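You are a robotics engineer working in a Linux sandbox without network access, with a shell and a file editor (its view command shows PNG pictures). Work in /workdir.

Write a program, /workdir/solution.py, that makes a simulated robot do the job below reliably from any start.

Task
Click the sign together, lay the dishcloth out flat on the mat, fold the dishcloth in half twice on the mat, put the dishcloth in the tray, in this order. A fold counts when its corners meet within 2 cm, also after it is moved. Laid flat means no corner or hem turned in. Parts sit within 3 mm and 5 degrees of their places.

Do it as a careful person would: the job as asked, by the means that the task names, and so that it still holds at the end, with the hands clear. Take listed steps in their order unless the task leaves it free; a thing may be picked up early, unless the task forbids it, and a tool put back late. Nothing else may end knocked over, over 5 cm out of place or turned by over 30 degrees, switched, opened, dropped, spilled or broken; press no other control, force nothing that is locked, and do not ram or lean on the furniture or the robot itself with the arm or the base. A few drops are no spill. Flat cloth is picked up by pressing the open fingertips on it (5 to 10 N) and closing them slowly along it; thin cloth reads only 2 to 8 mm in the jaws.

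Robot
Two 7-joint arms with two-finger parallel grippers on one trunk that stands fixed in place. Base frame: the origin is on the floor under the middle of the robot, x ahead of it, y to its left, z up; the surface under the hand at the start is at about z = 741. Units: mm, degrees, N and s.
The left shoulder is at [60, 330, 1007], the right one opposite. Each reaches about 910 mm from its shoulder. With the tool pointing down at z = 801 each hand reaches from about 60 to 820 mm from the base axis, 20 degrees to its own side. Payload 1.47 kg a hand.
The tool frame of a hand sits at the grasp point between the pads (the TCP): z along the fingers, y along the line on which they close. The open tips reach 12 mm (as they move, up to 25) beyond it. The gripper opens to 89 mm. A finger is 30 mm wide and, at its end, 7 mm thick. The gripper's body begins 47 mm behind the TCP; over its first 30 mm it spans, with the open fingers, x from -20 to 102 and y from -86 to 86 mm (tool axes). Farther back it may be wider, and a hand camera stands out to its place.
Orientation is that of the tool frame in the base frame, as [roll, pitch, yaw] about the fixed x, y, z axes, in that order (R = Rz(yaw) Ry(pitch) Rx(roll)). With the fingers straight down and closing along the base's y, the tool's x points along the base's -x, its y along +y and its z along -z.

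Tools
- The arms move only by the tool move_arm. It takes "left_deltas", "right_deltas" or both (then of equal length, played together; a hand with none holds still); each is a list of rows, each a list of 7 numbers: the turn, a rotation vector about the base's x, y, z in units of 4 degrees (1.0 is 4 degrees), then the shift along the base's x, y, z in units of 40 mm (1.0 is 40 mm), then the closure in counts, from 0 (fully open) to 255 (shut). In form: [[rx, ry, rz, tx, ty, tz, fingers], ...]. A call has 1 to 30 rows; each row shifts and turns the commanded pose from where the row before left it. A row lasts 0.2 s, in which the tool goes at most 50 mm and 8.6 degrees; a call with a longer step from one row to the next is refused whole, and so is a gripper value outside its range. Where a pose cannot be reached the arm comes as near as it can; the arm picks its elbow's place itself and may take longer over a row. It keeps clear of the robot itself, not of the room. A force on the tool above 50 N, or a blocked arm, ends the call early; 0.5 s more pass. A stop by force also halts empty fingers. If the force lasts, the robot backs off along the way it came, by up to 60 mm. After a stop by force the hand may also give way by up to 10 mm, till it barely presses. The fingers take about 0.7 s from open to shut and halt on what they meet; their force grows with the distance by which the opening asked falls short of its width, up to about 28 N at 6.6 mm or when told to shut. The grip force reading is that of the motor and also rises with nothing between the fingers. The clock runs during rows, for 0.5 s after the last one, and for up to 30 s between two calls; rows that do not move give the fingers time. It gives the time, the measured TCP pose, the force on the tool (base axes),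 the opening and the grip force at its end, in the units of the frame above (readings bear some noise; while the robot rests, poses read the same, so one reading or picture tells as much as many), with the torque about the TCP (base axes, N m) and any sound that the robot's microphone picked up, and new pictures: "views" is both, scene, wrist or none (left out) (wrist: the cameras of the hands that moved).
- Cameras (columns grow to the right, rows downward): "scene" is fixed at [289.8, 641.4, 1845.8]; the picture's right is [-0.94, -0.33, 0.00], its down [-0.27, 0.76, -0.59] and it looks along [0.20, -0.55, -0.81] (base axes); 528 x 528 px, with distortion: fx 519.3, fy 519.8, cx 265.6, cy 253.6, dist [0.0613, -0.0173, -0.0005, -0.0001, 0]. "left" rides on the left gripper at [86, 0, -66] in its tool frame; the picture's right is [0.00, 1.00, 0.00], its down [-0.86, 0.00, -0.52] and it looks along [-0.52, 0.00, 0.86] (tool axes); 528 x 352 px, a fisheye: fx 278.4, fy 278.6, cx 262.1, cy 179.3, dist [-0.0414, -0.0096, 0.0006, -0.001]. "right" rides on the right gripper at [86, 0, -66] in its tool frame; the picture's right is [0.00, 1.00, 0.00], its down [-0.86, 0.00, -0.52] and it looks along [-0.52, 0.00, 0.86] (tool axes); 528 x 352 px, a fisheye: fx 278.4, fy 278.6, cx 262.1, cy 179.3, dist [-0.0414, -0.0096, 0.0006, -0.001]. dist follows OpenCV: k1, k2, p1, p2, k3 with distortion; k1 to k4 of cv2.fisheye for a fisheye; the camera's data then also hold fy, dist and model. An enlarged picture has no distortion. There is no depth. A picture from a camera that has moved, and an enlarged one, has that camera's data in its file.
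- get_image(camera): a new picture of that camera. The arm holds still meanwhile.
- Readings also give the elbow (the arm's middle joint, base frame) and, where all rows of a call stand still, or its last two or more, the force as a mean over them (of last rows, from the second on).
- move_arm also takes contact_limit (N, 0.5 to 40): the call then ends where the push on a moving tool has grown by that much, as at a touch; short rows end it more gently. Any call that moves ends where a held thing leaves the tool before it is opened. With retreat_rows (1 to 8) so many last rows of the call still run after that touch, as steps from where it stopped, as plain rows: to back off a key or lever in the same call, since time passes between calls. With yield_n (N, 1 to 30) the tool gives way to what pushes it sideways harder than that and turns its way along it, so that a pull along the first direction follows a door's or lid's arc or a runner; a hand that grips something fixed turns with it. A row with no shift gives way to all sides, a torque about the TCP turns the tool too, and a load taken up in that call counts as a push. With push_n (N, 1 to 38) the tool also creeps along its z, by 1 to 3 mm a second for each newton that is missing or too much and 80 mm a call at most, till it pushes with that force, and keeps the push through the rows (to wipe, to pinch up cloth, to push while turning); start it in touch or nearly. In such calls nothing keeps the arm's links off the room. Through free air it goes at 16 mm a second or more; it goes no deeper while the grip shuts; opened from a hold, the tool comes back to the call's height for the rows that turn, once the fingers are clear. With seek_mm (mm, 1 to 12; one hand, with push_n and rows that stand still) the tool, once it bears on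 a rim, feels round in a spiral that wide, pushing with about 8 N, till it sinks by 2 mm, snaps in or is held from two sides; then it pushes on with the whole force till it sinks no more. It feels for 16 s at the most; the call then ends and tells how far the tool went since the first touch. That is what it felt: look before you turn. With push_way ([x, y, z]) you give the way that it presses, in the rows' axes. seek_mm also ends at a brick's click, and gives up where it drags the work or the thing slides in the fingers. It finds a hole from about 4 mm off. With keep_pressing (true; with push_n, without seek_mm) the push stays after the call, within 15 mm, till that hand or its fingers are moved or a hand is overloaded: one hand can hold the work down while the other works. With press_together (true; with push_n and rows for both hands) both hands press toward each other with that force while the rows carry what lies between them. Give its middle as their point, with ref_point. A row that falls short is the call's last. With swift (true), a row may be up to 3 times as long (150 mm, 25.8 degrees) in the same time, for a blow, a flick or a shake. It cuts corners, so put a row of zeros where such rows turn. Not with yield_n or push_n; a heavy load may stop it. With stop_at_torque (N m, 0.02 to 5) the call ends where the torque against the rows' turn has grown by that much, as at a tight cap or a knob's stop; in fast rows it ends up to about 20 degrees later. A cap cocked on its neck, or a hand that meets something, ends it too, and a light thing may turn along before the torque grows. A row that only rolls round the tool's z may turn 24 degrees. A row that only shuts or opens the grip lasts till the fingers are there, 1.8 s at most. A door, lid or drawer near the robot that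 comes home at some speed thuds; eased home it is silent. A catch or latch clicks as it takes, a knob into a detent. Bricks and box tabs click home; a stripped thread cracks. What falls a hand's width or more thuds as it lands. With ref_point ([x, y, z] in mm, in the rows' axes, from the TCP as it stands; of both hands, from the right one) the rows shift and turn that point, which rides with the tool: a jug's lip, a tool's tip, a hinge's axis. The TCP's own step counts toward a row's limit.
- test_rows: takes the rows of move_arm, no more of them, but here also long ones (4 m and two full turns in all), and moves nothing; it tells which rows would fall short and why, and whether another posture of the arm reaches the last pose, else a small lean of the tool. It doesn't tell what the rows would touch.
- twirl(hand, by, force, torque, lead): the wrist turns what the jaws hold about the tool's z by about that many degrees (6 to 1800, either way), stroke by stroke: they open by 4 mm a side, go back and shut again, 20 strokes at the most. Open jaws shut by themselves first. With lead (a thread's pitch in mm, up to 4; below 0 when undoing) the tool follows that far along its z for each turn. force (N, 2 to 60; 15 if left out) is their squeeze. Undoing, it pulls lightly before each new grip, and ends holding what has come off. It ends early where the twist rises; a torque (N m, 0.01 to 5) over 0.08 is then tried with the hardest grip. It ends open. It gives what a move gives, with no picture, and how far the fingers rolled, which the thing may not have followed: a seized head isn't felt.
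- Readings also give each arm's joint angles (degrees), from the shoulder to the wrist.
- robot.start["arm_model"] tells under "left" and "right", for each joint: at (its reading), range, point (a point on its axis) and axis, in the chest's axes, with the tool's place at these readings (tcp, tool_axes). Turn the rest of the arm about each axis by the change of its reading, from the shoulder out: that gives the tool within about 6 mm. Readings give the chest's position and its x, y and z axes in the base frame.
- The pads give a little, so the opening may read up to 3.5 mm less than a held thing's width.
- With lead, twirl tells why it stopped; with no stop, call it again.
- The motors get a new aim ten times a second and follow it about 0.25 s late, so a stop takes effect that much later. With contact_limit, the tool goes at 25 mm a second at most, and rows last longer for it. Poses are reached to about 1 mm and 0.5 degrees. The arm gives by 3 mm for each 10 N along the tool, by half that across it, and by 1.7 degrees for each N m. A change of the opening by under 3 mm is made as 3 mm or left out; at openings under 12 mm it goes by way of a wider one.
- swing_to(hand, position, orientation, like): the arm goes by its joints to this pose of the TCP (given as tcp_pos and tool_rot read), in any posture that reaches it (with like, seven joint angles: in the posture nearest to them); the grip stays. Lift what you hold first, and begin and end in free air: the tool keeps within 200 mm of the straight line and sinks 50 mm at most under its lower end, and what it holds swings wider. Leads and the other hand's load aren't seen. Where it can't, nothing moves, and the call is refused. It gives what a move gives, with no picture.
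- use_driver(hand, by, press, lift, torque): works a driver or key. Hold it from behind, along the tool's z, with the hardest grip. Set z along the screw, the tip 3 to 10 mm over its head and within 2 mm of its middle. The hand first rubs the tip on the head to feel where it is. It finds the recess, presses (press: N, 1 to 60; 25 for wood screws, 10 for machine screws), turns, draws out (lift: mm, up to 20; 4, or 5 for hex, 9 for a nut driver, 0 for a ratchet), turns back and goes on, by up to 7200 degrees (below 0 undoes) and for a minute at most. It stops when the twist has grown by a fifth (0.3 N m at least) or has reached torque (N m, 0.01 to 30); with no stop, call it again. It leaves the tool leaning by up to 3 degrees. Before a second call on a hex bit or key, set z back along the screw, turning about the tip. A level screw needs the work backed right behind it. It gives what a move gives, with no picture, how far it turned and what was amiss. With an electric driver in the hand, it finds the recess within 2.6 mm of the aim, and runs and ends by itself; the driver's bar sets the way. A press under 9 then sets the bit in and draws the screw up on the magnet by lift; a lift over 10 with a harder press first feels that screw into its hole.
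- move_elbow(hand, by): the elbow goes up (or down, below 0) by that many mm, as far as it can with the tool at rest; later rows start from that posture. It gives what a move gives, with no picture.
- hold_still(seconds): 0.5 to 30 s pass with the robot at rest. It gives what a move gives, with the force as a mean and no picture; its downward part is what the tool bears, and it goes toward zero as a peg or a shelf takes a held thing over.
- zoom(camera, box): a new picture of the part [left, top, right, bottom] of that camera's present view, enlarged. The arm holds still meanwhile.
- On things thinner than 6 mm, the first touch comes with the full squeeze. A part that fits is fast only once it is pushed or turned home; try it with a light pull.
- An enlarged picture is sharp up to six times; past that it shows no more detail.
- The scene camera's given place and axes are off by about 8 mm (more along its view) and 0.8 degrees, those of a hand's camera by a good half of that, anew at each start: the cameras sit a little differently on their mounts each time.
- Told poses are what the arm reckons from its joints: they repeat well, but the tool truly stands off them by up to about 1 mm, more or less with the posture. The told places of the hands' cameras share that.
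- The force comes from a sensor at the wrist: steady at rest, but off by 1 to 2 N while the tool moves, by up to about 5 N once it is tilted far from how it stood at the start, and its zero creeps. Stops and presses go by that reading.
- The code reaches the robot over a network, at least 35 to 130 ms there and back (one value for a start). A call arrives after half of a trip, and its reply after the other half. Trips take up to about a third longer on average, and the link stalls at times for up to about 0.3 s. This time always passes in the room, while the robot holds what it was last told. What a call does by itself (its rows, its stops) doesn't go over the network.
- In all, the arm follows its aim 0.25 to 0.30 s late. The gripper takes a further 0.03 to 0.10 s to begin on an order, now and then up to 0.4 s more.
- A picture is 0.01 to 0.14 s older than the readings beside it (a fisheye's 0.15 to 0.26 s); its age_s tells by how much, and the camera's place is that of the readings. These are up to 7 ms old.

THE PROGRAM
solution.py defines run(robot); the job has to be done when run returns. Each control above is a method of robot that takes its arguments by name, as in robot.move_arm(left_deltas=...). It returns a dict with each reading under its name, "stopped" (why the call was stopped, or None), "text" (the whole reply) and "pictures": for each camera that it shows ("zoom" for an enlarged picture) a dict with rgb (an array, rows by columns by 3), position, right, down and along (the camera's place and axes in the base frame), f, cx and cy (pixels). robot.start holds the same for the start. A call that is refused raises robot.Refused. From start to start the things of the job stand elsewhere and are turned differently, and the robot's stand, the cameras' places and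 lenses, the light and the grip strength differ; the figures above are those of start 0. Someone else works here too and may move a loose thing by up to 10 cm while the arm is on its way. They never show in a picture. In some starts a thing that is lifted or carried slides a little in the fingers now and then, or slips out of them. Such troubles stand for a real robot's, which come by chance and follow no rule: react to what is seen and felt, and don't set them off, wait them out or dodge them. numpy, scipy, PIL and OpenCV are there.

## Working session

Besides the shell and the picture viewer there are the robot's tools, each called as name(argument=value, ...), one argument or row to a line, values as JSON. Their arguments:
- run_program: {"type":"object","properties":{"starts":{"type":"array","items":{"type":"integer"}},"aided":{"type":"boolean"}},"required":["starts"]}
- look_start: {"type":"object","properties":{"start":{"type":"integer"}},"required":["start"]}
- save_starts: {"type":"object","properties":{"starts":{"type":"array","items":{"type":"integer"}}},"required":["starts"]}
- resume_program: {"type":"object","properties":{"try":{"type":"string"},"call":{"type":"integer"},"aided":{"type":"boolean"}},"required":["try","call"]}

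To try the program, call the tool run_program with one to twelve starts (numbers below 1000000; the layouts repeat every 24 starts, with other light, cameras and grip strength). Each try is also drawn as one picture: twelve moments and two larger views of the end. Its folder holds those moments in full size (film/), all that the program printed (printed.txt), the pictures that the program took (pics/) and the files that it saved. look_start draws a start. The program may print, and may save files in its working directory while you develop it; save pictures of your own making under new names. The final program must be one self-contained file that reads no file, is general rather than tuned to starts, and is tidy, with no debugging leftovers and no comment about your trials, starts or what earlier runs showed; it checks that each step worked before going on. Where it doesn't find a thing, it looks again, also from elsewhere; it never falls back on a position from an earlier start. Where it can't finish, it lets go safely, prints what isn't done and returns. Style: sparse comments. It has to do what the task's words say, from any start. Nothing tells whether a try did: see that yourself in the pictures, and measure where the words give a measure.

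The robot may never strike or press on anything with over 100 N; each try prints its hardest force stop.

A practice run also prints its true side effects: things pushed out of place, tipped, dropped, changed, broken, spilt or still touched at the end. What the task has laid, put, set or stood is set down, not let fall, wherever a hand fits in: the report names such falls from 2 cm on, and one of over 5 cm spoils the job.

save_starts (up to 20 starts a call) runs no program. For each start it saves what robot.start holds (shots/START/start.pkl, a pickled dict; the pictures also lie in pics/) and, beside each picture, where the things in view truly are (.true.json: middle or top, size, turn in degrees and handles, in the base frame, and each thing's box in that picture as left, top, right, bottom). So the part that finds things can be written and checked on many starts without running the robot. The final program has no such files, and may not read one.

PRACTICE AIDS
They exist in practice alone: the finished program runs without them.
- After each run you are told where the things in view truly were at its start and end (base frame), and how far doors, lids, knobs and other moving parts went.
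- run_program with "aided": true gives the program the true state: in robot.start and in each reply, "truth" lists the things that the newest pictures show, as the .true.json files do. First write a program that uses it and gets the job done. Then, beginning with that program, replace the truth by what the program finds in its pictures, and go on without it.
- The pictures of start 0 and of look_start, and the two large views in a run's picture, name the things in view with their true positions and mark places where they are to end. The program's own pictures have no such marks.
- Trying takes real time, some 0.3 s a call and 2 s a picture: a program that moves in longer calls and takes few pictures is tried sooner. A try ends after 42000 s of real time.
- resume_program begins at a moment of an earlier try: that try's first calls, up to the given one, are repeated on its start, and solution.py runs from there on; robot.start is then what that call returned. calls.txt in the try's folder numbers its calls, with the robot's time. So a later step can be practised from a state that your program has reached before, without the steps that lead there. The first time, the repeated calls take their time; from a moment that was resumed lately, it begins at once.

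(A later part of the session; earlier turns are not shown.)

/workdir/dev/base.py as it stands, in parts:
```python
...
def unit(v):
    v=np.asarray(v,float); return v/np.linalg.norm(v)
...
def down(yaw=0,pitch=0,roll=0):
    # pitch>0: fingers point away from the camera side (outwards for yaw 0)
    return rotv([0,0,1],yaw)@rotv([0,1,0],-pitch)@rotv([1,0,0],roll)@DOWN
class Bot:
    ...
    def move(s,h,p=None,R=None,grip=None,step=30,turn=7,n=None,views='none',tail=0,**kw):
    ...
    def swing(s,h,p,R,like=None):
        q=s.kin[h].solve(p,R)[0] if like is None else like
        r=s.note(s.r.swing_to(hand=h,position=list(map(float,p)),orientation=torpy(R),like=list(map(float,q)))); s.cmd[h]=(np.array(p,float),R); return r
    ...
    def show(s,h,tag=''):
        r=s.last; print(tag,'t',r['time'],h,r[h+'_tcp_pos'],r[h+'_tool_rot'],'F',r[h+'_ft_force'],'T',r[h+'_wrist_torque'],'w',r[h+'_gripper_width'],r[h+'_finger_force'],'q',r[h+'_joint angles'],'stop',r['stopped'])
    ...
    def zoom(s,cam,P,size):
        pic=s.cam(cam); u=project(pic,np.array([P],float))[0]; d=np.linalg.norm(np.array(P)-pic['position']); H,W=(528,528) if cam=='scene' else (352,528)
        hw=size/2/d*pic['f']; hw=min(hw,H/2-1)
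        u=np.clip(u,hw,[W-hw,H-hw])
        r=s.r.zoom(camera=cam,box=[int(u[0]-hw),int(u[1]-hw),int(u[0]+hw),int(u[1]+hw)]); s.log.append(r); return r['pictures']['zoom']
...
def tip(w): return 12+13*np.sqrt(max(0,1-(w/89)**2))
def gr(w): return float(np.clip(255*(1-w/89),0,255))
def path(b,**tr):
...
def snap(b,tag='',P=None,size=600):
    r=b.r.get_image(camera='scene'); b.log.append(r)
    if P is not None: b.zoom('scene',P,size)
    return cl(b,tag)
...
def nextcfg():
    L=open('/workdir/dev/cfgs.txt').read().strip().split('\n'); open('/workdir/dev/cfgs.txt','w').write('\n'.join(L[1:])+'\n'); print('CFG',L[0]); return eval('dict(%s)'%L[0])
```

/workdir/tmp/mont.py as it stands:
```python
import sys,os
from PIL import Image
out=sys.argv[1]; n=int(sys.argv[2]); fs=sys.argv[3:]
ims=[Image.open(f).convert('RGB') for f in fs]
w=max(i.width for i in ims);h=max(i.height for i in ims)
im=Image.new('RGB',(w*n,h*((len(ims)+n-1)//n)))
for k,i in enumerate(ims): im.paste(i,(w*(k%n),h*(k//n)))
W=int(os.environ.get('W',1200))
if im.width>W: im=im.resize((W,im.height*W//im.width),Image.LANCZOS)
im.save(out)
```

View /workdir/tmp/a.png

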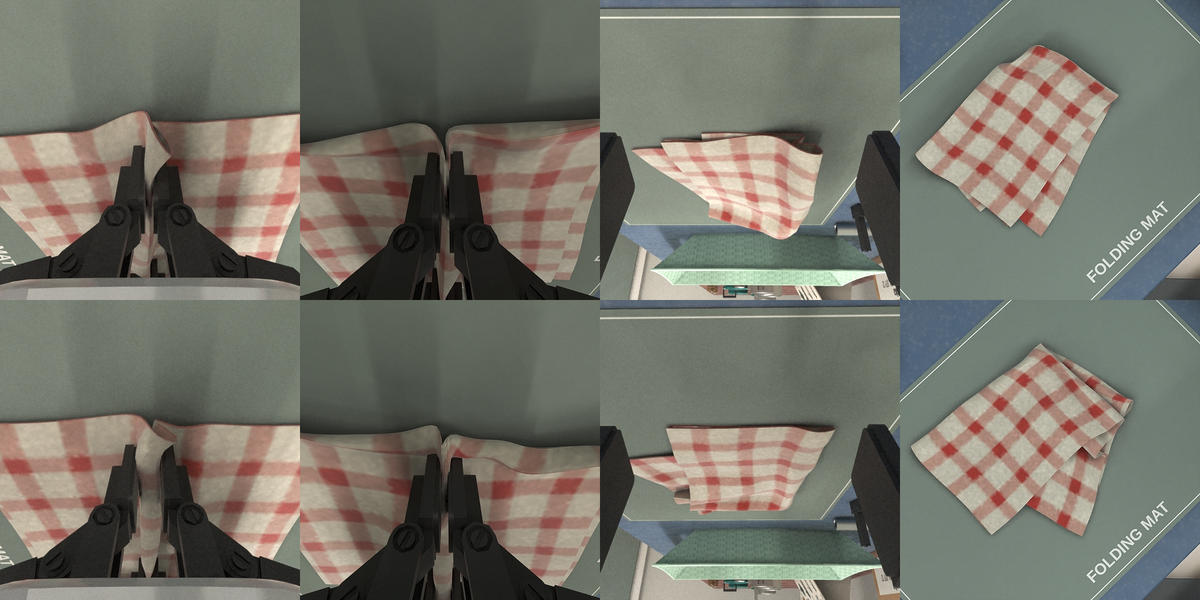

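```bash
cd /workdir && ls && ls dev runs && cat dev/base.py && cat mk.sh
```

```text
dev
lastz.sh
lastz2.sh
mk.sh
pics
runs
shots
solution.py
start0
tmp
dev:
base.py
cfgs.txt
e1.py
e10.py
e11.py
e12.py
e13.py
e14.py
e2.py
e3.py
e4.py
e5.py
e6.py
e7.py
e8.py
e9.py
patch1.py

runs:
003_start3
004_start3
005_start3
006_start0
006_start12
007_start12
007_start19
007_start20
007_start7
008_start12
009_start12
010_start12
011_start12
012_start12
013_start12
014_start12
015_start12
016_start12
017_start12
018_start12
019_start12
020_start12
import numpy as np, cv2, pickle, time
from scipy.spatial.transform import Rotation as Rot
np.set_printoptions(precision=2, suppress=True, linewidth=200)
def unit(v):
    v=np.asarray(v,float); return v/np.linalg.norm(v)
def rotv(axis,deg): return Rot.from_rotvec(unit(axis)*np.radians(deg)).as_matrix()
def rpy(a): return Rot.from_euler('xyz',a,degrees=True).as_matrix()
def torpy(R): return Rot.from_matrix(R).as_euler('xyz',degrees=True).tolist()
DOWN=np.diag([-1.,1,-1])
def down(yaw=0,pitch=0,roll=0):
    # pitch>0: fingers point away from the camera side (outwards for yaw 0)
    return rotv([0,0,1],yaw)@rotv([0,1,0],-pitch)@rotv([1,0,0],roll)@DOWN
class Bot:
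    def __init__(s,robot):
        s.r=robot; s.last=robot.start; s.grip={}; s.log=[]; s.cmd={h:s.pose(h) for h in ('left','right')}
        s.kin={h:Kin(pickle.load(open('/workdir/shots/0/start.pkl','rb')),h) for h in ('left','right')}
        for h in ('left','right'):
            w=s.last[h+'_gripper_width']; s.grip[h]=0 if w>87 else (255 if s.last[h+'_finger_force']>5 else (89-w)/89*255)
    def pose(s,h): return np.array(s.last[h+'_tcp_pos']),rpy(s.last[h+'_tool_rot'])
    def note(s,r):
        if 'time' in r and 'left_tcp_pos' in r: s.last=r
        s.log.append(r); return r
    def rows(s,h,p,R,grip,n):
        p0,R0=s.cmd[h]; p=p0 if p is None else np.asarray(p,float); R=R0 if R is None else R
        rv=Rot.from_matrix(R@R0.T).as_rotvec(degrees=True); d=p-p0
        s.cmd[h]=(p,R)
        g0=s.grip[h]; g=g0 if grip is None else grip
        return [[*(rv/n/4),*(d/n/40),float(g)] for i in range(n)]
    def need(s,h,p,R,step,turn):
        p0,R0=s.cmd[h]; p=p0 if p is None else np.asarray(p,float); R=R0 if R is None else R
        return int(max(1,np.ceil(np.linalg.norm(p-p0)/step),np.ceil(np.degrees(Rot.from_matrix(R@R0.T).magnitude())/turn)))
    def move(s,h,p=None,R=None,grip=None,step=30,turn=7,n=None,views='none',tail=0,**kw):
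        n=n or s.need(h,p,R,step,turn)
        rows=s.rows(h,p,R,grip,n)
        if grip is not None: s.grip[h]=grip
        rows+=[[0]*6+[float(s.grip[h])]]*tail
        for i in range(0,len(rows),30):
            r=s.note(s.r.move_arm(**{h+'_deltas':rows[i:i+30]},views=views if i+30>=len(rows) else 'none',**kw))
            if r['stopped']: break
        if r['stopped'] or 'push_n' in kw or 'yield_n' in kw: s.cmd[h]=s.pose(h)
        return r
    def swing(s,h,p,R,like=None):
        q=s.kin[h].solve(p,R)[0] if like is None else like
        r=s.note(s.r.swing_to(hand=h,position=list(map(float,p)),orientation=torpy(R),like=list(map(float,q)))); s.cmd[h]=(np.array(p,float),R); return r
    def both(s,L,Rr,step=30,turn=7,n=None,views='none',**kw):
        n=n or max(s.need('left',L[0],L[1],step,turn),s.need('right',Rr[0],Rr[1],step,turn))
        a=s.rows('left',*L,n); b=s.rows('right',*Rr,n)
        if L[2] is not None: s.grip['left']=L[2]
        if Rr[2] is not None: s.grip['right']=Rr[2]
        for i in range(0,n,30):
            r=s.note(s.r.move_arm(left_deltas=a[i:i+30],right_deltas=b[i:i+30],views=views if i+30>=n else 'none',**kw))
            if r['stopped']: break
        if r['stopped'] or 'push_n' in kw:
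            for h in s.cmd: s.cmd[h]=s.pose(h)
        return r
    def show(s,h,tag=''):
        r=s.last; print(tag,'t',r['time'],h,r[h+'_tcp_pos'],r[h+'_tool_rot'],'F',r[h+'_ft_force'],'T',r[h+'_wrist_torque'],'w',r[h+'_gripper_width'],r[h+'_finger_force'],'q',r[h+'_joint angles'],'stop',r['stopped'])
    def extra(s):
        print('   |',' / '.join(l for l in s.last['text'].split('\n') if not l.startswith(('left_','right_','chest','time'))))
    def zoom(s,cam,P,size):
        pic=s.cam(cam); u=project(pic,np.array([P],float))[0]; d=np.linalg.norm(np.array(P)-pic['position']); H,W=(528,528) if cam=='scene' else (352,528)
        hw=size/2/d*pic['f']; hw=min(hw,H/2-1)
        u=np.clip(u,hw,[W-hw,H-hw])
        r=s.r.zoom(camera=cam,box=[int(u[0]-hw),int(u[1]-hw),int(u[0]+hw),int(u[1]+hw)]); s.log.append(r); return r['pictures']['zoom']
    def cam(s,c):
        if not hasattr(s,'p0'):
            s.p0=dict(s.r.start['pictures'])
        if c not in s.p0: s.p0[c]=s.r.get_image(camera=c)['pictures'][c]
        pic=dict(s.p0[c])
        if c!='scene':
            p,R=s.pose(c); pic['position']=p+R@[86,0,-66]; pic['right']=R@[0,1,0]; pic['down']=R@[-.8567,0,-.5158]; pic['along']=R@[-.5158,0,.8567]
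        return pic
    def truth(s,name):
        for r in s.log[::-1]+[s.r.start]:
            t=[t for t in r.get('truth') or [] if t['name']==name]
            if t: return t
    def save(s,name='log.pkl'): pickle.dump([s.r.start]+s.log,open(name,'wb'))
def project(pic,P):
    Q=(np.asarray(P,float)-pic['position'])@np.array([pic['right'],pic['down'],pic['along']]).T
    m=pic.get('model'); 
    if m=='fisheye':
        r=np.hypot(Q[...,0],Q[...,1])+1e-9; th=np.arctan2(r,Q[...,2]); k=pic['dist']
        d=th*(1+k[0]*th**2+k[1]*th**4+k[2]*th**6+k[3]*th**8); x=Q[...,0]*d/r; y=Q[...,1]*d/r
    else:
        x=Q[...,0]/Q[...,2]; y=Q[...,1]/Q[...,2]
        if m=='radial':
            k1,k2,p1,p2,k3=pic['dist']; r2=x*x+y*y; d=1+k1*r2+k2*r2**2+k3*r2**3
            x,y=x*d+2*p1*x*y+p2*(r2+2*x*x),y*d+p1*(r2+2*y*y)+2*p2*x*y
    return np.stack([pic['f']*x+pic['cx'],pic.get('fy',pic['f'])*y+pic['cy']],-1)

class Kin:
    def __init__(s,st,h):
        m=st['arm_model'][h]; s.q0=np.array(m['at']); s.lim=np.array(m['range']); c=np.array(st['chest position'])
        s.pt=np.array(m['point'])+c; s.ax=np.array([unit(a) for a in m['axis']]); s.p0=np.array(m['tcp'])+c
        u,_,v=np.linalg.svd(np.array(m['tool_axes']).T); s.R0=u@v; s.h=h
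        s.K=np.array([np.cross(np.eye(3),a) for a in s.ax]); s.K2=s.K@s.K
    def fk(s,q):
        d=np.radians(np.asarray(q)-s.q0); E=np.eye(3)+np.sin(d)[:,None,None]*s.K+(1-np.cos(d))[:,None,None]*s.K2
        R=np.eye(3); t=np.zeros(3); P=np.empty((7,3)); A=np.empty((7,3))
        for i in range(7):
            P[i]=R@s.pt[i]+t; A[i]=R@s.ax[i]; R=R@E[i]; t=P[i]-R@s.pt[i]
        return R@s.p0+t,R@s.R0,P,A
    def ik(s,p,R,q,it=60):
        q=np.array(q,float)
        for _ in range(it):
            pp,RR,P,A=s.fk(q); e=np.r_[p-pp,200*Rot.from_matrix(R@RR.T).as_rotvec()]; n=np.linalg.norm(e)
            if n<.2: break
            J=np.vstack([np.cross(A,pp-P).T,200*A.T]); e=e*min(1,80/n)
            q=np.clip(q+np.degrees(J.T@np.linalg.solve(J@J.T+25*np.eye(6),e)),s.lim[:,0]+2,s.lim[:,1]-2)
        return q,n
    def solve(s,p,R):
        p=np.asarray(p,float); d=p-s.pt[0]; az=np.degrees(np.arctan2(d[1],d[0]))*s.ax[0,2]; best=None
        for q7 in (0,120,-120):
            q,n=s.ik(p,R,[az,10,0,100,0,70,q7])
            c=n+0.01*(abs(q[2])+abs(q[4]))
            if best is None or c<best[2]: best=(q,n,c)
        return best[:2]
def tip(w): return 12+13*np.sqrt(max(0,1-(w/89)**2))
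def gr(w): return float(np.clip(255*(1-w/89),0,255))
def path(b,**tr):
    # tr: hand -> list of (p,R,grip) poses, one per row
    kw={k:v for k,v in tr.items() if k not in('left','right')}; rows={}
    for h in('left','right'):
        if h in tr:
            rows[h]=[]
            for p,R,g in tr[h]:
                rows[h]+=b.rows(h,p,R,g,1)
                if g is not None: b.grip[h]=g
    n=len(next(iter(rows.values()))); views=kw.pop('views','none')
    for i in range(0,n,30):
        r=b.note(b.r.move_arm(**{h+'_deltas':v[i:i+30] for h,v in rows.items()},views=views if i+30>=n else 'none',**kw))
        if r['stopped']: print('STOP',r['stopped']); break
    if r['stopped'] or 'push_n' in kw:
        for h in rows: b.cmd[h]=(b.pose(h)[0],b.cmd[h][1] if not r['stopped'] else b.pose(h)[1])
    return r
def pinch(b,h,xy,R,w=40,F=7,n=10,z=741):
    g=gr(w); t=R[:,2]; P=np.array([*xy,z])
    b.move(h,P-t*(tip(w)+40),R,grip=g,tail=1)
    b.move(h,P-t*(tip(w)+5),R)
    path(b,**{h:[(None,None,g)]*5+[(None,None,g+(255-g)*(i+1)/n) for i in range(n)]+[(None,None,255)]*2},push_n=F)
    print('pinch',h,b.last[h+'_tcp_pos'],b.last[h+'_ft_force'],'w',b.last[h+'_gripper_width'])
def cl(b,tag=''):
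    t=b.truth('dishcloth')[0]; print(tag,'t',b.last['time'],'cloth',[[int(v) for v in c] for c in t['own_corners']],t['lies_open'],t['top_z'],'w',b.last['left_gripper_width'],b.last['right_gripper_width'],{k:v for k,v in t.items() if k not in ('name','centre','corners','own_corners','lies_open','top_z','box')})
    return np.array(t['own_corners'])
def snap(b,tag='',P=None,size=600):
    r=b.r.get_image(camera='scene'); b.log.append(r)
    if P is not None: b.zoom('scene',P,size)
    return cl(b,tag)
def pinch2(b,P,R,w,d,F=6,n=8,z=741):
    g=gr(w); hs=list(P)
    for h in hs:
        if np.linalg.norm(b.cmd[h][0][:2]-P[h])>30 or not np.allclose(b.cmd[h][1],R[h],atol=.05): b.move(h,np.r_[P[h],z]-R[h][:,2]*(tip(w)+50),R[h],grip=g)
    path(b,**{h:[(np.r_[P[h],z]-R[h][:,2]*(tip(w)+k),R[h],g) for k in (40,15,5)] for h in hs})
    path(b,**{h:[(None,None,g)]*5+[(b.cmd[h][0]+np.r_[d[h],0]*(i+1)/n,None,g+(255-g)*(i+1)/n) for i in range(n)]+[(None,None,255)]*2 for h in hs},push_n=F)
    for h in hs: print('pinch',h,b.last[h+'_tcp_pos'],b.last[h+'_ft_force'],'w',b.last[h+'_gripper_width'])
def foldmid(b,P,R,u,half,end,w=50,z=741,F=6,tag='',rel=4,lead=(70,45),clear=15,n=8):
    # u: lay direction; end: where the crease ends up, along u from the pinch
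    pinch2(b,P,R,w,{h:u*0 for h in P},z=z,F=F,n=n)
    for h in P: b.zoom(h,b.pose(h)[0]-[0,0,20],130)
    S={h:b.cmd[h][0] for h in P}
    def go(pts,**kw): path(b,**{h:[(S[h]+np.r_[u*x,z],None,255) for x,z in pts] for h in P},**kw)
    H=half-w/2+clear; H2=H-lead[1]; run=H2*1.1; x0=end-w/2-run-lead[0]
    go([(0,H*t) for t in np.arange(1,13)/12]+[(x0*t,H) for t in np.arange(1,9)/8]+[(x0,H)]*3)
    snap(b,tag+' hang')
    for h in P: b.zoom(h,b.pose(h)[0]-[0,0,70],200)
    go([(x0+lead[0]*t,H-lead[1]*t) for t in np.arange(1,8)/7]+[(x0+lead[0]+run*t,H2-(H2-rel)*t) for t in np.arange(1,15)/14])
    snap(b,tag+' end')
    path(b,**{h:[(b.cmd[h][0]+np.r_[u*x/2,0],None,gr(x)) for x in (10,20,30,40,50,50)]+[(b.cmd[h][0]+np.r_[u*25,z],None,None) for z in (10,25,50,80,110)] for h in P})
    return snap(b,tag+' done')
def spread(C): return max(np.linalg.norm(a-c) for a in C for c in C)
def foldmid(b,P,R,u,half,end,w=50,z=741,F=6,tag='',rel=4,n=8,pics=True,slope=3.5,speed=16):
    pinch2(b,P,R,w,{h:u*0 for h in P},z=z,F=F,n=n)
    if pics:
        for h in P: b.zoom(h,b.pose(h)[0]-[0,0,20],130)
    S={h:b.cmd[h][0] for h in P}
    def go(pts,**kw): path(b,**{h:[(S[h]+np.r_[u*x,z],None,255) for x,z in pts] for h in P},**kw)
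    H=half+10; H1=half; H2=half-40; run=H2*0.9; lead=40*slope; x0=end-w/2-run-lead-20
    go([(0,H*t) for t in np.arange(1,13)/12]+[(x0*(1-np.cos(np.pi*t))/2,H) for t in np.arange(1,13)/12]+[(x0,H)]*3)
    snap(b,tag+' hang')
    K=np.array([(x0,H),(x0+20,H1),(x0+20+lead,H2),(x0+20+lead+run,rel)]); s=np.r_[0,np.cumsum(np.linalg.norm(np.diff(K,axis=0),axis=1))]
    ss=np.linspace(0,s[-1],min(30,int(s[-1]/speed))+1)[1:]
    go(list(zip(np.interp(ss,s,K[:,0]),np.interp(ss,s,K[:,1]))))
    snap(b,tag+' end')
    path(b,**{h:[(b.cmd[h][0]+np.r_[u*x/2,0],None,gr(x)) for x in (10,20,30,40,50,50)]+[(b.cmd[h][0]+np.r_[u*25,z],None,None) for z in (10,25,50,80,110)] for h in P})
    return snap(b,tag+' done')
def nextcfg():
    L=open('/workdir/dev/cfgs.txt').read().strip().split('\n'); open('/workdir/dev/cfgs.txt','w').write('\n'.join(L[1:])+'\n'); print('CFG',L[0]); return eval('dict(%s)'%L[0])
#!/bin/bash
cat /workdir/dev/base.py /workdir/dev/$1.py > /workdir/solution.py
```

```bash
cd /workdir && for f in e4 e9 e11 e12 e14; do echo "=== $f"; cat dev/$f.py; done; cat lastz.sh lastz2.sh
```

```text
=== e4
def rz(a): return np.array([[np.cos(np.radians(a)),-np.sin(np.radians(a))],[np.sin(np.radians(a)),np.cos(np.radians(a))]])
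def slide(b,pts,R,pivot,ang,shift,w=45,F=6,step=14):
    g=gr(w); hs=list(pts)
    for h in hs: b.move(h,[*pts[h],830],R[h],grip=g)
    path(b,**{h:[([*pts[h],741+tip(w)+z],None,g) for z in (40,15,4)] for h in hs})
    path(b,**{h:[(None,None,g)]*5 for h in hs},push_n=F)
    for h in hs: b.show(h)
    n=int(max(np.linalg.norm(shift)+abs(np.radians(ang))*np.linalg.norm(pts[h]-pivot) for h in hs)/step)+1
    for k in range(0,n,30):
        tr={h:[([*(pivot+shift*t+rz(ang*t)@(pts[h]-pivot)),b.cmd[h][0][2]],rotv([0,0,1],ang*t)@R[h],g) for t in np.arange(k+1,min(n,k+30)+1)/n] for h in hs}
        path(b,**tr,push_n=F)
        for h in hs: b.show(h)
    path(b,**{h:[(b.cmd[h][0]+[0,0,z],None,g) for z in (10,30,60,90,120)] for h in hs})
def run(robot):
    b=Bot(robot)
    M=np.array(b.truth('mat')[0]['top'])
    b.swing('right',[350,-100,900],down(180)); b.swing('left',[450,450,1000],down(180))
    C=snap(b,'start')
    e=unit((C[2]-C[1])[:2]); nrm=np.array([-e[1],e[0]]); a0=np.degrees(np.arctan2(e[1],e[0]))
    s=min(360,(C[2,0]+nrm[0]*30-(M[0]-215+45))/e[0])
    pts={'right':C[2,:2]-e*s+nrm*30,'left':C[2,:2]-e*50+nrm*30}
    R={'right':down(90+a0),'left':down(-90+a0)}
    for h in R: b.swing(h,[*pts[h],900],R[h])
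    slide(b,pts,R,C[2,:2],90-a0,M[:2]+[141,200]-C[2,:2])
    b.both(([300,550,1000],None,0),([300,-500,1000],None,0))
    C=snap(b,'slid',M,700); print(C-M)
=== e9
def run(robot):
    b=Bot(robot)
    C=snap(b,'start'); M=np.array(b.truth('mat')[0]['top'])
    NR,FR,FL,NL=C[:,:2]
    w=50
    ex=unit(FR-NR+FL-NL); ey=unit(NL-NR+FL-FR)
    P={'right':(NR+FR)/2+ey*22,'left':(NL+FL)/2-ey*22}
    R={'right':down(90),'left':down(-90)}
    for h in R: b.swing(h,[*P[h],850],R[h])
    pinch2(b,P,R,w,{h:ex*0 for h in P})
    S={h:b.cmd[h][0] for h in P}
    def go(pts,**kw): path(b,**{h:[(S[h]+np.r_[ex*x,z],None,255) for x,z in pts] for h in P},**kw)
    L=141-w/2
    go([(0,15*i) for i in range(1,10)]+[(-20*i,135) for i in range(1,8)]+[(-140,135)]*2)
    snap(b,'hang')
    for h in P: b.zoom(h,b.pose(h)[0]-[0,0,90],300)
    go([(-140+70*t,135-45*t) for t in np.arange(1,8)/7]+[(-70+100*t,90-85*t) for t in np.arange(1,11)/10])
    snap(b,'end')
    for h in P: b.zoom(h,b.pose(h)[0]-[0,0,20],200)
    path(b,**{h:[(b.cmd[h][0]+np.r_[ex*x/2,z],None,gr(x)) for x,z in ((10,0),(20,0),(30,0),(40,0),(46,0),(46,0))] for h in P})
    snap(b,'open')
    path(b,**{h:[(b.cmd[h][0]+[0,0,z],None,None) for z in (10,25,50,80,110)] for h in P})
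    for h in P: b.zoom(h,b.pose(h)[0]-[50,0,130],250)
    b.both(([300,550,1000],None,0),([300,-500,1000],None,0))
    C=snap(b,'done',M,600); print(C[1]-C[0],C[2]-C[3])
=== e11
def run(robot):
    b=Bot(robot)
    C=snap(b,'start'); M=np.array(b.truth('mat')[0]['top'])
    h='right'; w=52
    b.swing(h,[400,-50,850],down(0))
    b.swing('left',[400,330,900],down(-90,50))
    A=(C[0]+C[1])[:2]/2; B=(C[2]+C[3])[:2]/2; ey=unit(B-A); ex=np.array([ey[1],-ey[0]])
    P={h:(A+B)/2+ex*62}
    pinch2(b,P,{h:down(0)},w,{h:ex*0},z=743)
    b.zoom(h,b.pose(h)[0]-[0,0,20],160)
    S=b.cmd[h][0]
    def go(pts,**kw): path(b,**{h:[(S+np.r_[-ey*x,z],None,255) for x,z in pts]},**kw)
    go([(0,15*i) for i in range(1,14)]+[(-20*i,195) for i in range(1,8)]+[(-140,195)]*2)
    snap(b,'hang'); b.zoom('left',b.pose(h)[0]-[0,0,110],300); b.zoom(h,b.pose(h)[0]-[0,0,90],250)
    go([(-140+70*t,195-45*t) for t in np.arange(1,8)/7]+[(-70+160*t,150-143*t) for t in np.arange(1,15)/14])
    snap(b,'end'); b.zoom(h,b.pose(h)[0]-[0,0,20],200)
    path(b,**{h:[(b.cmd[h][0]+np.r_[-ey*x/2,z],None,gr(x)) for x,z in ((10,0),(20,0),(30,0),(40,0),(50,0),(50,0))]})
    path(b,**{h:[(b.cmd[h][0]+[0,0,z],None,None) for z in (10,25,50,80,110)]})
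    b.both(([300,550,1000],None,0),([300,-500,1000],None,0))
    C=snap(b,'done',M,400); print(C-C.mean(0))
=== e12
def run(robot):
    b=Bot(robot)
    C=snap(b,'start'); M=np.array(b.truth('mat')[0]['top'])
    NR,FR,FL,NL=C[:,:2]
    ex=unit(FR-NR+FL-NL); ey=unit(NL-NR+FL-FR)
    P={'right':(NR+NL)/2+ex*22,'left':(FR+FL)/2-ex*22}
    R={'right':down(0),'left':down(0)}
    for h in R: b.swing(h,[*P[h],850],R[h])
    C=foldmid(b,P,R,-ey,200,100,tag='f1',pics=False); print(C[0]-C[3],C[1]-C[2])
    b.both(([400,300,950],None,0),([300,-300,950],None,0))
    b.swing('left',[440,170,810],down(-90,20)); b.zoom('left',[440,50,741],320); b.zoom('left',[440,50,741],120)
    N=(C[0]+C[3])[:2]/2; F=(C[1]+C[2])[:2]/2; ex=unit(F-N); ey=np.array([-ex[1],ex[0]])
    P={'left':(N+F)/2-ey*24,'right':(N+F)/2-ey*172}
    R={'right':down(90),'left':down(-90)}
    for h in R: b.swing(h,[*P[h],850],R[h])
    C=foldmid(b,P,R,ex,141,110,z=743,tag='f2',rel=7); print(C-C.mean(0),spread(C))
    b.move('left',[480,170,830],down(-90,20)); b.zoom('left',[480,50,741],200)
    b.both(([300,550,1000],None,0),([300,-500,1000],None,0))
    snap(b,'done',M,350)
=== e14
def run(robot):
    b=Bot(robot); c=nextcfg()
    C=snap(b,'start'); M=np.array(b.truth('mat')[0]['top'])
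    N=(C[0]+C[3])[:2]/2; F=(C[1]+C[2])[:2]/2; ex=unit(F-N); ey=np.array([-ex[1],ex[0]])
    P={'left':(N+F)/2-ey*c.get('a',28),'right':(N+F)/2-ey*c.get('b',165)}
    R={'right':down(90),'left':down(-90)}
    for h in R: b.swing(h,[*P[h],850],R[h])
    C=foldmid(b,P,R,ex,141,110,z=743,tag='f2',rel=7,w=c['w'],F=c['F'],n=c['n']); print(C-C.mean(0),spread(C))
    b.move('left',[480,170,830],down(-90,20),grip=0); b.zoom('left',[480,50,741],200)
    b.both(([300,550,1000],None,0),([300,-500,1000],None,0))
    snap(b,'done',M,350)
#!/bin/bash
# lastz.sh N cols
R=$(ls -d runs/* | sort | tail -1); python3 tmp/mont.py tmp/a.png $2 $(ls $R/pics/*zoom*.png | tail -$1); date
#!/bin/bash
# lastz2.sh runs N
F=""; for R in $(ls -d runs/* | sort | tail -$1); do F="$F $(ls $R/pics/*zoom*.png | tail -$2)"; done; python3 tmp/mont.py tmp/a.png $2 $F; date
```

View /workdir/start0/pics/000_scene.png

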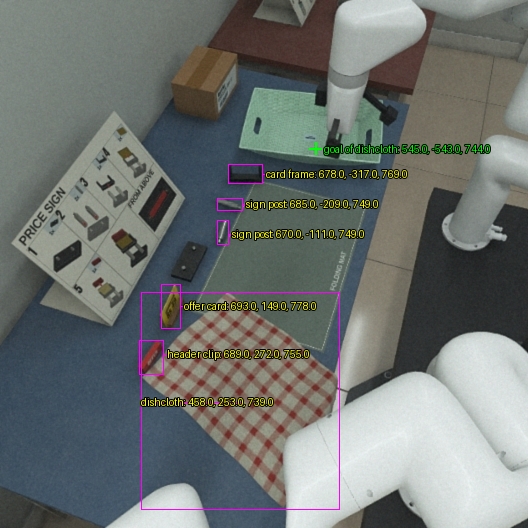

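```bash
cd /workdir && cat shots/0/pics/000_scene.true.json | python3 -c "
import json,sys
d=json.load(sys.stdin)
for t in (d if isinstance(d,list) else d.get('things',d)): print(t)
"; ls runs/015_start12 runs/015_start12/pics | head -80; cat runs/015_start12/printed.txt
```

```text
{'name': 'card frame', 'centre': [678.0, -317.0, 769.0], 'size': [94.0, 20.0, 56.0], 'yaw': -164.0, 'tilt': 1, 'foot_top_z': [740.0, 797.0], 'box': [228, 164, 262, 183]}
{'name': 'offer card', 'centre': [693.0, 149.0, 778.0], 'size': [84.0, 2.0, 60.0], 'yaw': -87.0, 'tilt': 4, 'foot_top_z': [748.0, 808.0], 'box': [161, 284, 180, 328]}
{'name': 'header clip', 'centre': [689.0, 272.0, 755.0], 'size': [70.0, 12.0, 30.0], 'yaw': 82.0, 'tilt': 0, 'foot_top_z': [740.0, 770.0], 'box': [139, 340, 163, 374]}
{'name': 'sign post', 'centre': [685.0, -209.0, 749.0], 'size': [18.0, 18.0, 71.0], 'yaw': 176.0, 'tilt': 90, 'foot_top_z': [740.0, 758.0], 'box': [217, 198, 242, 210]}
{'name': 'sign post', 'centre': [670.0, -111.0, 749.0], 'size': [18.0, 18.0, 71.0], 'yaw': 98.0, 'tilt': 90, 'foot_top_z': [740.0, 758.0], 'box': [217, 220, 228, 244]}
{'name': 'dishcloth', 'centre': [458.0, 253.0, 739.0], 'corners': [[691.0, 315.0, 741.0], [316.0, 462.0, 741.0], [277.0, 180.0, 719.0], [592.0, 52.0, 742.0]], 'top_z': 744.0, 'own_corners': [[316.0, 462.0, 741.0], [273.0, 199.0, 674.0], [592.0, 52.0, 742.0], [691.0, 315.0, 741.0]], 'lies_open': 1.0, 'box': [141, 292, 339, 509]}
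{'name': 'mat', 'top': [490.0, -100.0, 741.0], 'size': [460.0, 330.0], 'yaw': -90.0}
{'name': 'show tray', 'top': [545.0, -543.0, 744.0], 'size': [177.0, 264.0], 'yaw': -80.0}
runs/015_start12:
calls.txt
film
film.png
pics
printed.txt
solution.py

runs/015_start12/pics:
052_zoom.json
052_zoom.png
053_scene.json
053_scene.png
060_right.json
060_right.png
061_zoom.json
061_zoom.png
064_scene.json
064_scene.png
065_left.json
065_left.png
066_zoom.json
066_zoom.png
067_zoom.json
067_zoom.png
070_scene.json
070_scene.png
071_zoom.json
071_zoom.png
076_scene.json
076_scene.png
077_scene.json
077_scene.png
078_zoom.json
078_zoom.png
start t 64.4 cloth [[341, -250, 743], [343, -243, 742], [355, 155, 742], [350, 151, 743]] 0.53 755.0 w 88.7 88.7 {}
pinch right [410.2, -47.1, 767.8] [0.0, 0.2, 6.9] w 5.4
hang t 87.6 cloth [[357, 86, 756], [384, 84, 748], [363, 90, 750], [359, 97, 758]] 0.07 955.0 w 88.7 3.7 {}
end t 92.7 cloth [[349, 24, 742], [378, 46, 742], [355, 46, 742], [351, 43, 743]] 0.26 771.0 w 88.7 3.7 {}
done t 99.7 cloth [[349, 24, 742], [378, 46, 742], [355, 47, 742], [351, 43, 743]] 0.29 762.0 w 88.7 88.4 {}
[[ -9.25 -16.    -0.25]
 [ 19.75   6.    -0.25]
 [ -3.25   7.    -0.25]
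 [ -7.25   3.     0.75]]
```

```bash
cd /workdir && cat > dev/e15.py <<'EOF'
def run(robot):
    b=Bot(robot); c=nextcfg()
    C=snap(b,'start')
    N=(C[0]+C[3])[:2]/2; F=(C[1]+C[2])[:2]/2; ex=unit(F-N); ey=np.array([-ex[1],ex[0]])
    h='right'; P=(N+F)/2-ey*c.get('a',22); R=down(90); T=np.r_[P,755]
    b.swing('left',[P[0],P[1]+150,800],down(-90,50)); b.swing(h,[*P,850],R)
    for w,Fn,n in c['seq']:
        g=gr(w)
        if b.grip[h]==255:
            path(b,**{h:[(b.cmd[h][0]+[0,0,4],None,255),(None,None,gr(w/2)),(None,None,g),(None,None,g)]}); b.zoom('left',T,100)
            path(b,**{h:[(np.r_[P,743+tip(w)+2],R,g)]})
        else: path(b,**{h:[(np.r_[P,743+tip(w)+k],R,g) for k in (50,30,15,3)]})
        path(b,**{h:[(None,None,g)]*5+[(None,None,g+(255-g)*(i+1)/n) for i in range(n)]+[(None,None,255)]*2},push_n=Fn)
        b.show(h); b.zoom('left',T,100)
    b.move(h,b.cmd[h][0]+[0,0,30],step=10); b.show(h); b.zoom('left',T+[0,0,25],100)
    b.move(h,b.cmd[h][0]+[0,0,120],step=15); b.show(h); b.zoom('left',T+[0,0,100],250)
    snap(b,'up')
EOF
./mk.sh e15; cat > dev/cfgs.txt <<'EOF'
seq=[(50,7,8),(50,7,8)]
seq=[(50,10,16)]
EOF
```

```text
(no output)
```

resume_program(
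  try="018_start12",
  call=30,
  aided=true,
)

```text
start 12: the program ran to its end; ended at 104 s after 17 calls; force stops 0; side effects: show towel is still touched; picture: runs/021_start12/film.png
truly, at the start (base frame, mm): card frame middle [670.0, -179.0, 768.0], turned 164.0 degrees; offer card middle [667.0, 197.0, 778.0], turned -78.0 degrees; header clip middle [578.0, 326.0, 755.0], turned 92.0 degrees; sign post middle [657.0, -271.0, 749.0], turned -3.0 degrees; sign post middle [686.0, -101.0, 749.0], turned -130.0 degrees; dishcloth middle [389.0, 295.0, 738.0], its own corners [[229.0, 465.0, 707.0], [228.0, 188.0, 672.0], [565.0, 133.0, 742.0], [595.0, 389.0, 745.0]], 91% lying open; mat top [440.0, -50.0, 741.0], turned -90.0 degrees; show tray top [509.0, -455.0, 744.0], turned -94.0 degrees; card block middle [665.0, 196.0, 750.0], turned -78.0 degrees; sign foot middle [665.0, 50.0, 752.0], turned -90.0 degrees; tray middle [509.0, -455.0, 771.0], turned -94.0 degrees
truly, at the end (base frame, mm): card frame middle [670.0, -179.0, 768.0], turned 164.0 degrees; offer card middle [667.0, 197.0, 778.0], turned -78.0 degrees; header clip middle [578.0, 326.0, 755.0], turned 92.0 degrees; sign post middle [657.0, -271.0, 749.0], turned -3.0 degrees; sign post middle [686.0, -101.0, 749.0], turned -130.0 degrees; dishcloth middle [439.0, -16.0, 781.0], its own corners [[305.0, 69.0, 744.0], [560.0, 67.0, 742.0], [425.0, 63.0, 769.0], [421.0, 49.0, 766.0]], 38% lying open; show tray top [509.0, -455.0, 744.0], turned -94.0 degrees; card block middle [665.0, 196.0, 750.0], turned -78.0 degrees; sign foot middle [665.0, 50.0, 752.0], turned -90.0 degrees; leaflet middle [857.0, 59.0, 873.0], turned -91.0 degrees
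CFG seq=[(50,7,8),(50,7,8)]
start t 73.8 cloth [[297, 62, 743], [578, 53, 742], [581, 55, 744], [300, 59, 745]] 0.53 759.0 w 88.4 88.7 {}
 t 88.7 right [440.3, 36.5, 767.9] [-179.9, 0.3, -90.0] F [-0.1, -0.1, 8.0] T [-0.01, 0.04, 0.0] w 2.4 27.6 q [45.7, 27.9, -1.9, 115.1, 1.7, 36.7, 132.7] stop None
 t 100.3 right [438.7, 35.3, 768.2] [-179.9, 0.4, -90.0] F [1.6, 0.2, 7.1] T [-0.01, 0.0, 0.0] w 5.4 3.6 q [45.8, 27.5, -1.9, 115.8, 1.8, 36.4, 132.6] stop None
 t 101.6 right [437.1, 33.6, 793.4] [179.7, 0.0, -90.0] F [-0.2, 0.1, -0.1] T [-0.02, -0.02, -0.01] w 2.4 27.3 q [46.0, 24.4, -2.2, 115.5, 1.6, 40.4, 132.8] stop None
 t 103.9 right [436.7, 33.8, 913.1] [179.7, 0.0, -90.0] F [0.1, 0.2, -0.1] T [-0.02, 0.02, -0.01] w 2.4 28.3 q [46.1, 13.3, -2.4, 109.5, 0.8, 57.5, 133.4] stop None
up t 103.9 cloth [[305, 69, 744], [560, 67, 742], [423, 63, 769], [421, 50, 766]] 0.38 905.0 w 88.4 2.4 {}
```

```bash
cd /workdir && W=1500 ./lastz.sh 5 5
```

```text
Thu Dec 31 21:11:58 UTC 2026
```

View /workdir/tmp/a.png

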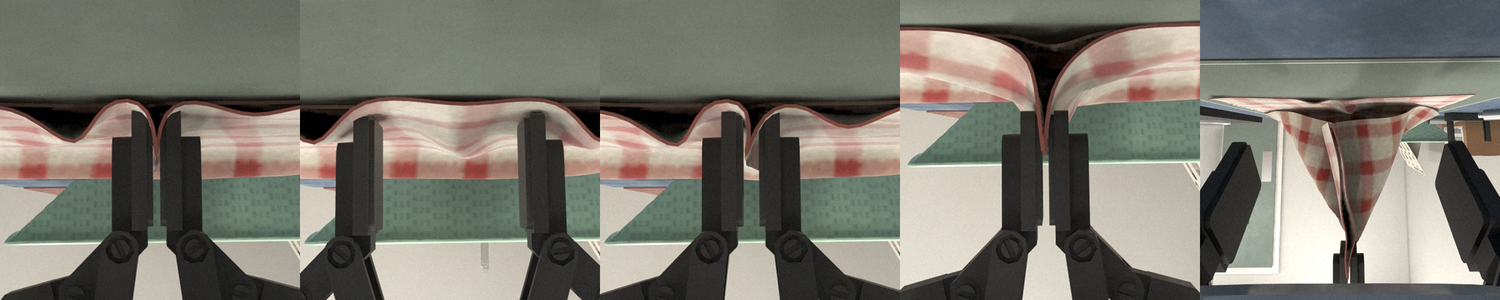

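```bash
cd /workdir && cat > dev/cfgs.txt <<'EOF'
seq=[(55,13,16)],a=35
EOF
```

```text
(no output)
```

resume_program(
  try="018_start12",
  call=30,
  aided=true,
)

```text
start 12: the program ran to its end; ended at 94 s after 12 calls; force stops 0; side effects: show towel is still touched; picture: runs/022_start12/film.png
truly, at the start (base frame, mm): card frame middle [670.0, -179.0, 768.0], turned 164.0 degrees; offer card middle [667.0, 197.0, 778.0], turned -78.0 degrees; header clip middle [578.0, 326.0, 755.0], turned 92.0 degrees; sign post middle [657.0, -271.0, 749.0], turned -3.0 degrees; sign post middle [686.0, -101.0, 749.0], turned -130.0 degrees; dishcloth middle [389.0, 295.0, 738.0], its own corners [[229.0, 465.0, 707.0], [228.0, 188.0, 672.0], [565.0, 133.0, 742.0], [595.0, 389.0, 745.0]], 91% lying open; mat top [440.0, -50.0, 741.0], turned -90.0 degrees; show tray top [509.0, -455.0, 744.0], turned -94.0 degrees; card block middle [665.0, 196.0, 750.0], turned -78.0 degrees; sign foot middle [665.0, 50.0, 752.0], turned -90.0 degrees; tray middle [509.0, -455.0, 771.0], turned -94.0 degrees
truly, at the end (base frame, mm): card frame middle [670.0, -179.0, 768.0], turned 164.0 degrees; offer card middle [667.0, 197.0, 778.0], turned -78.0 degrees; header clip middle [578.0, 326.0, 755.0], turned 92.0 degrees; sign post middle [657.0, -271.0, 749.0], turned -3.0 degrees; sign post middle [686.0, -101.0, 749.0], turned -130.0 degrees; dishcloth middle [442.0, -4.0, 778.0], its own corners [[312.0, 76.0, 744.0], [572.0, 66.0, 742.0], [430.0, 120.0, 821.0], [471.0, 77.0, 789.0]], 41% lying open; mat top [440.0, -50.0, 741.0], turned -90.0 degrees; show tray top [509.0, -455.0, 744.0], turned -94.0 degrees; card block middle [665.0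, 196.0, 750.0], turned -78.0 degrees; sign foot middle [665.0, 50.0, 752.0], turned -90.0 degrees; leaflet middle [857.0, 59.0, 873.0], turned -91.0 degrees
CFG seq=[(55,13,16)],a=35
start t 73.8 cloth [[297, 62, 743], [578, 53, 742], [581, 55, 744], [300, 59, 745]] 0.53 759.0 w 88.4 88.7 {}
STOP stopped in row 19 (right hand): the held thing left the tool; the commanded pose is now the measured one
 t 90.0 right [440.8, 24.6, 768.6] [-179.6, 0.9, -89.9] F [-0.1, -0.7, 2.4] T [0.02, 0.04, 0.01] w 11.9 0.1 q [43.8, 26.4, -0.9, 117.8, 1.3, 35.0, 131.8] stop stopped in row 19 (right hand): the held thing left the tool; the commanded pose is now the measured one
 t 91.4 right [440.7, 24.4, 797.5] [-179.5, 0.9, -89.9] F [0.5, -0.3, -0.7] T [0.03, 0.08, 0.0] w 4.1 5.6 q [43.9, 22.7, -1.1, 117.6, 1.2, 38.8, 131.9] stop None
 t 93.7 right [440.7, 24.4, 917.7] [-179.5, 0.9, -89.9] F [0.1, -0.2, -0.1] T [0.02, 0.01, 0.0] w 4.1 5.2 q [43.9, 11.6, -1.2, 111.1, 0.7, 56.4, 132.3] stop None
up t 93.7 cloth [[312, 76, 744], [572, 66, 742], [430, 119, 820], [469, 77, 788]] 0.41 905.0 w 88.4 4.1 {}
```

```bash
cd /workdir && W=1500 ./lastz.sh 3 3
```

```text
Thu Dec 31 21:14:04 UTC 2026
```

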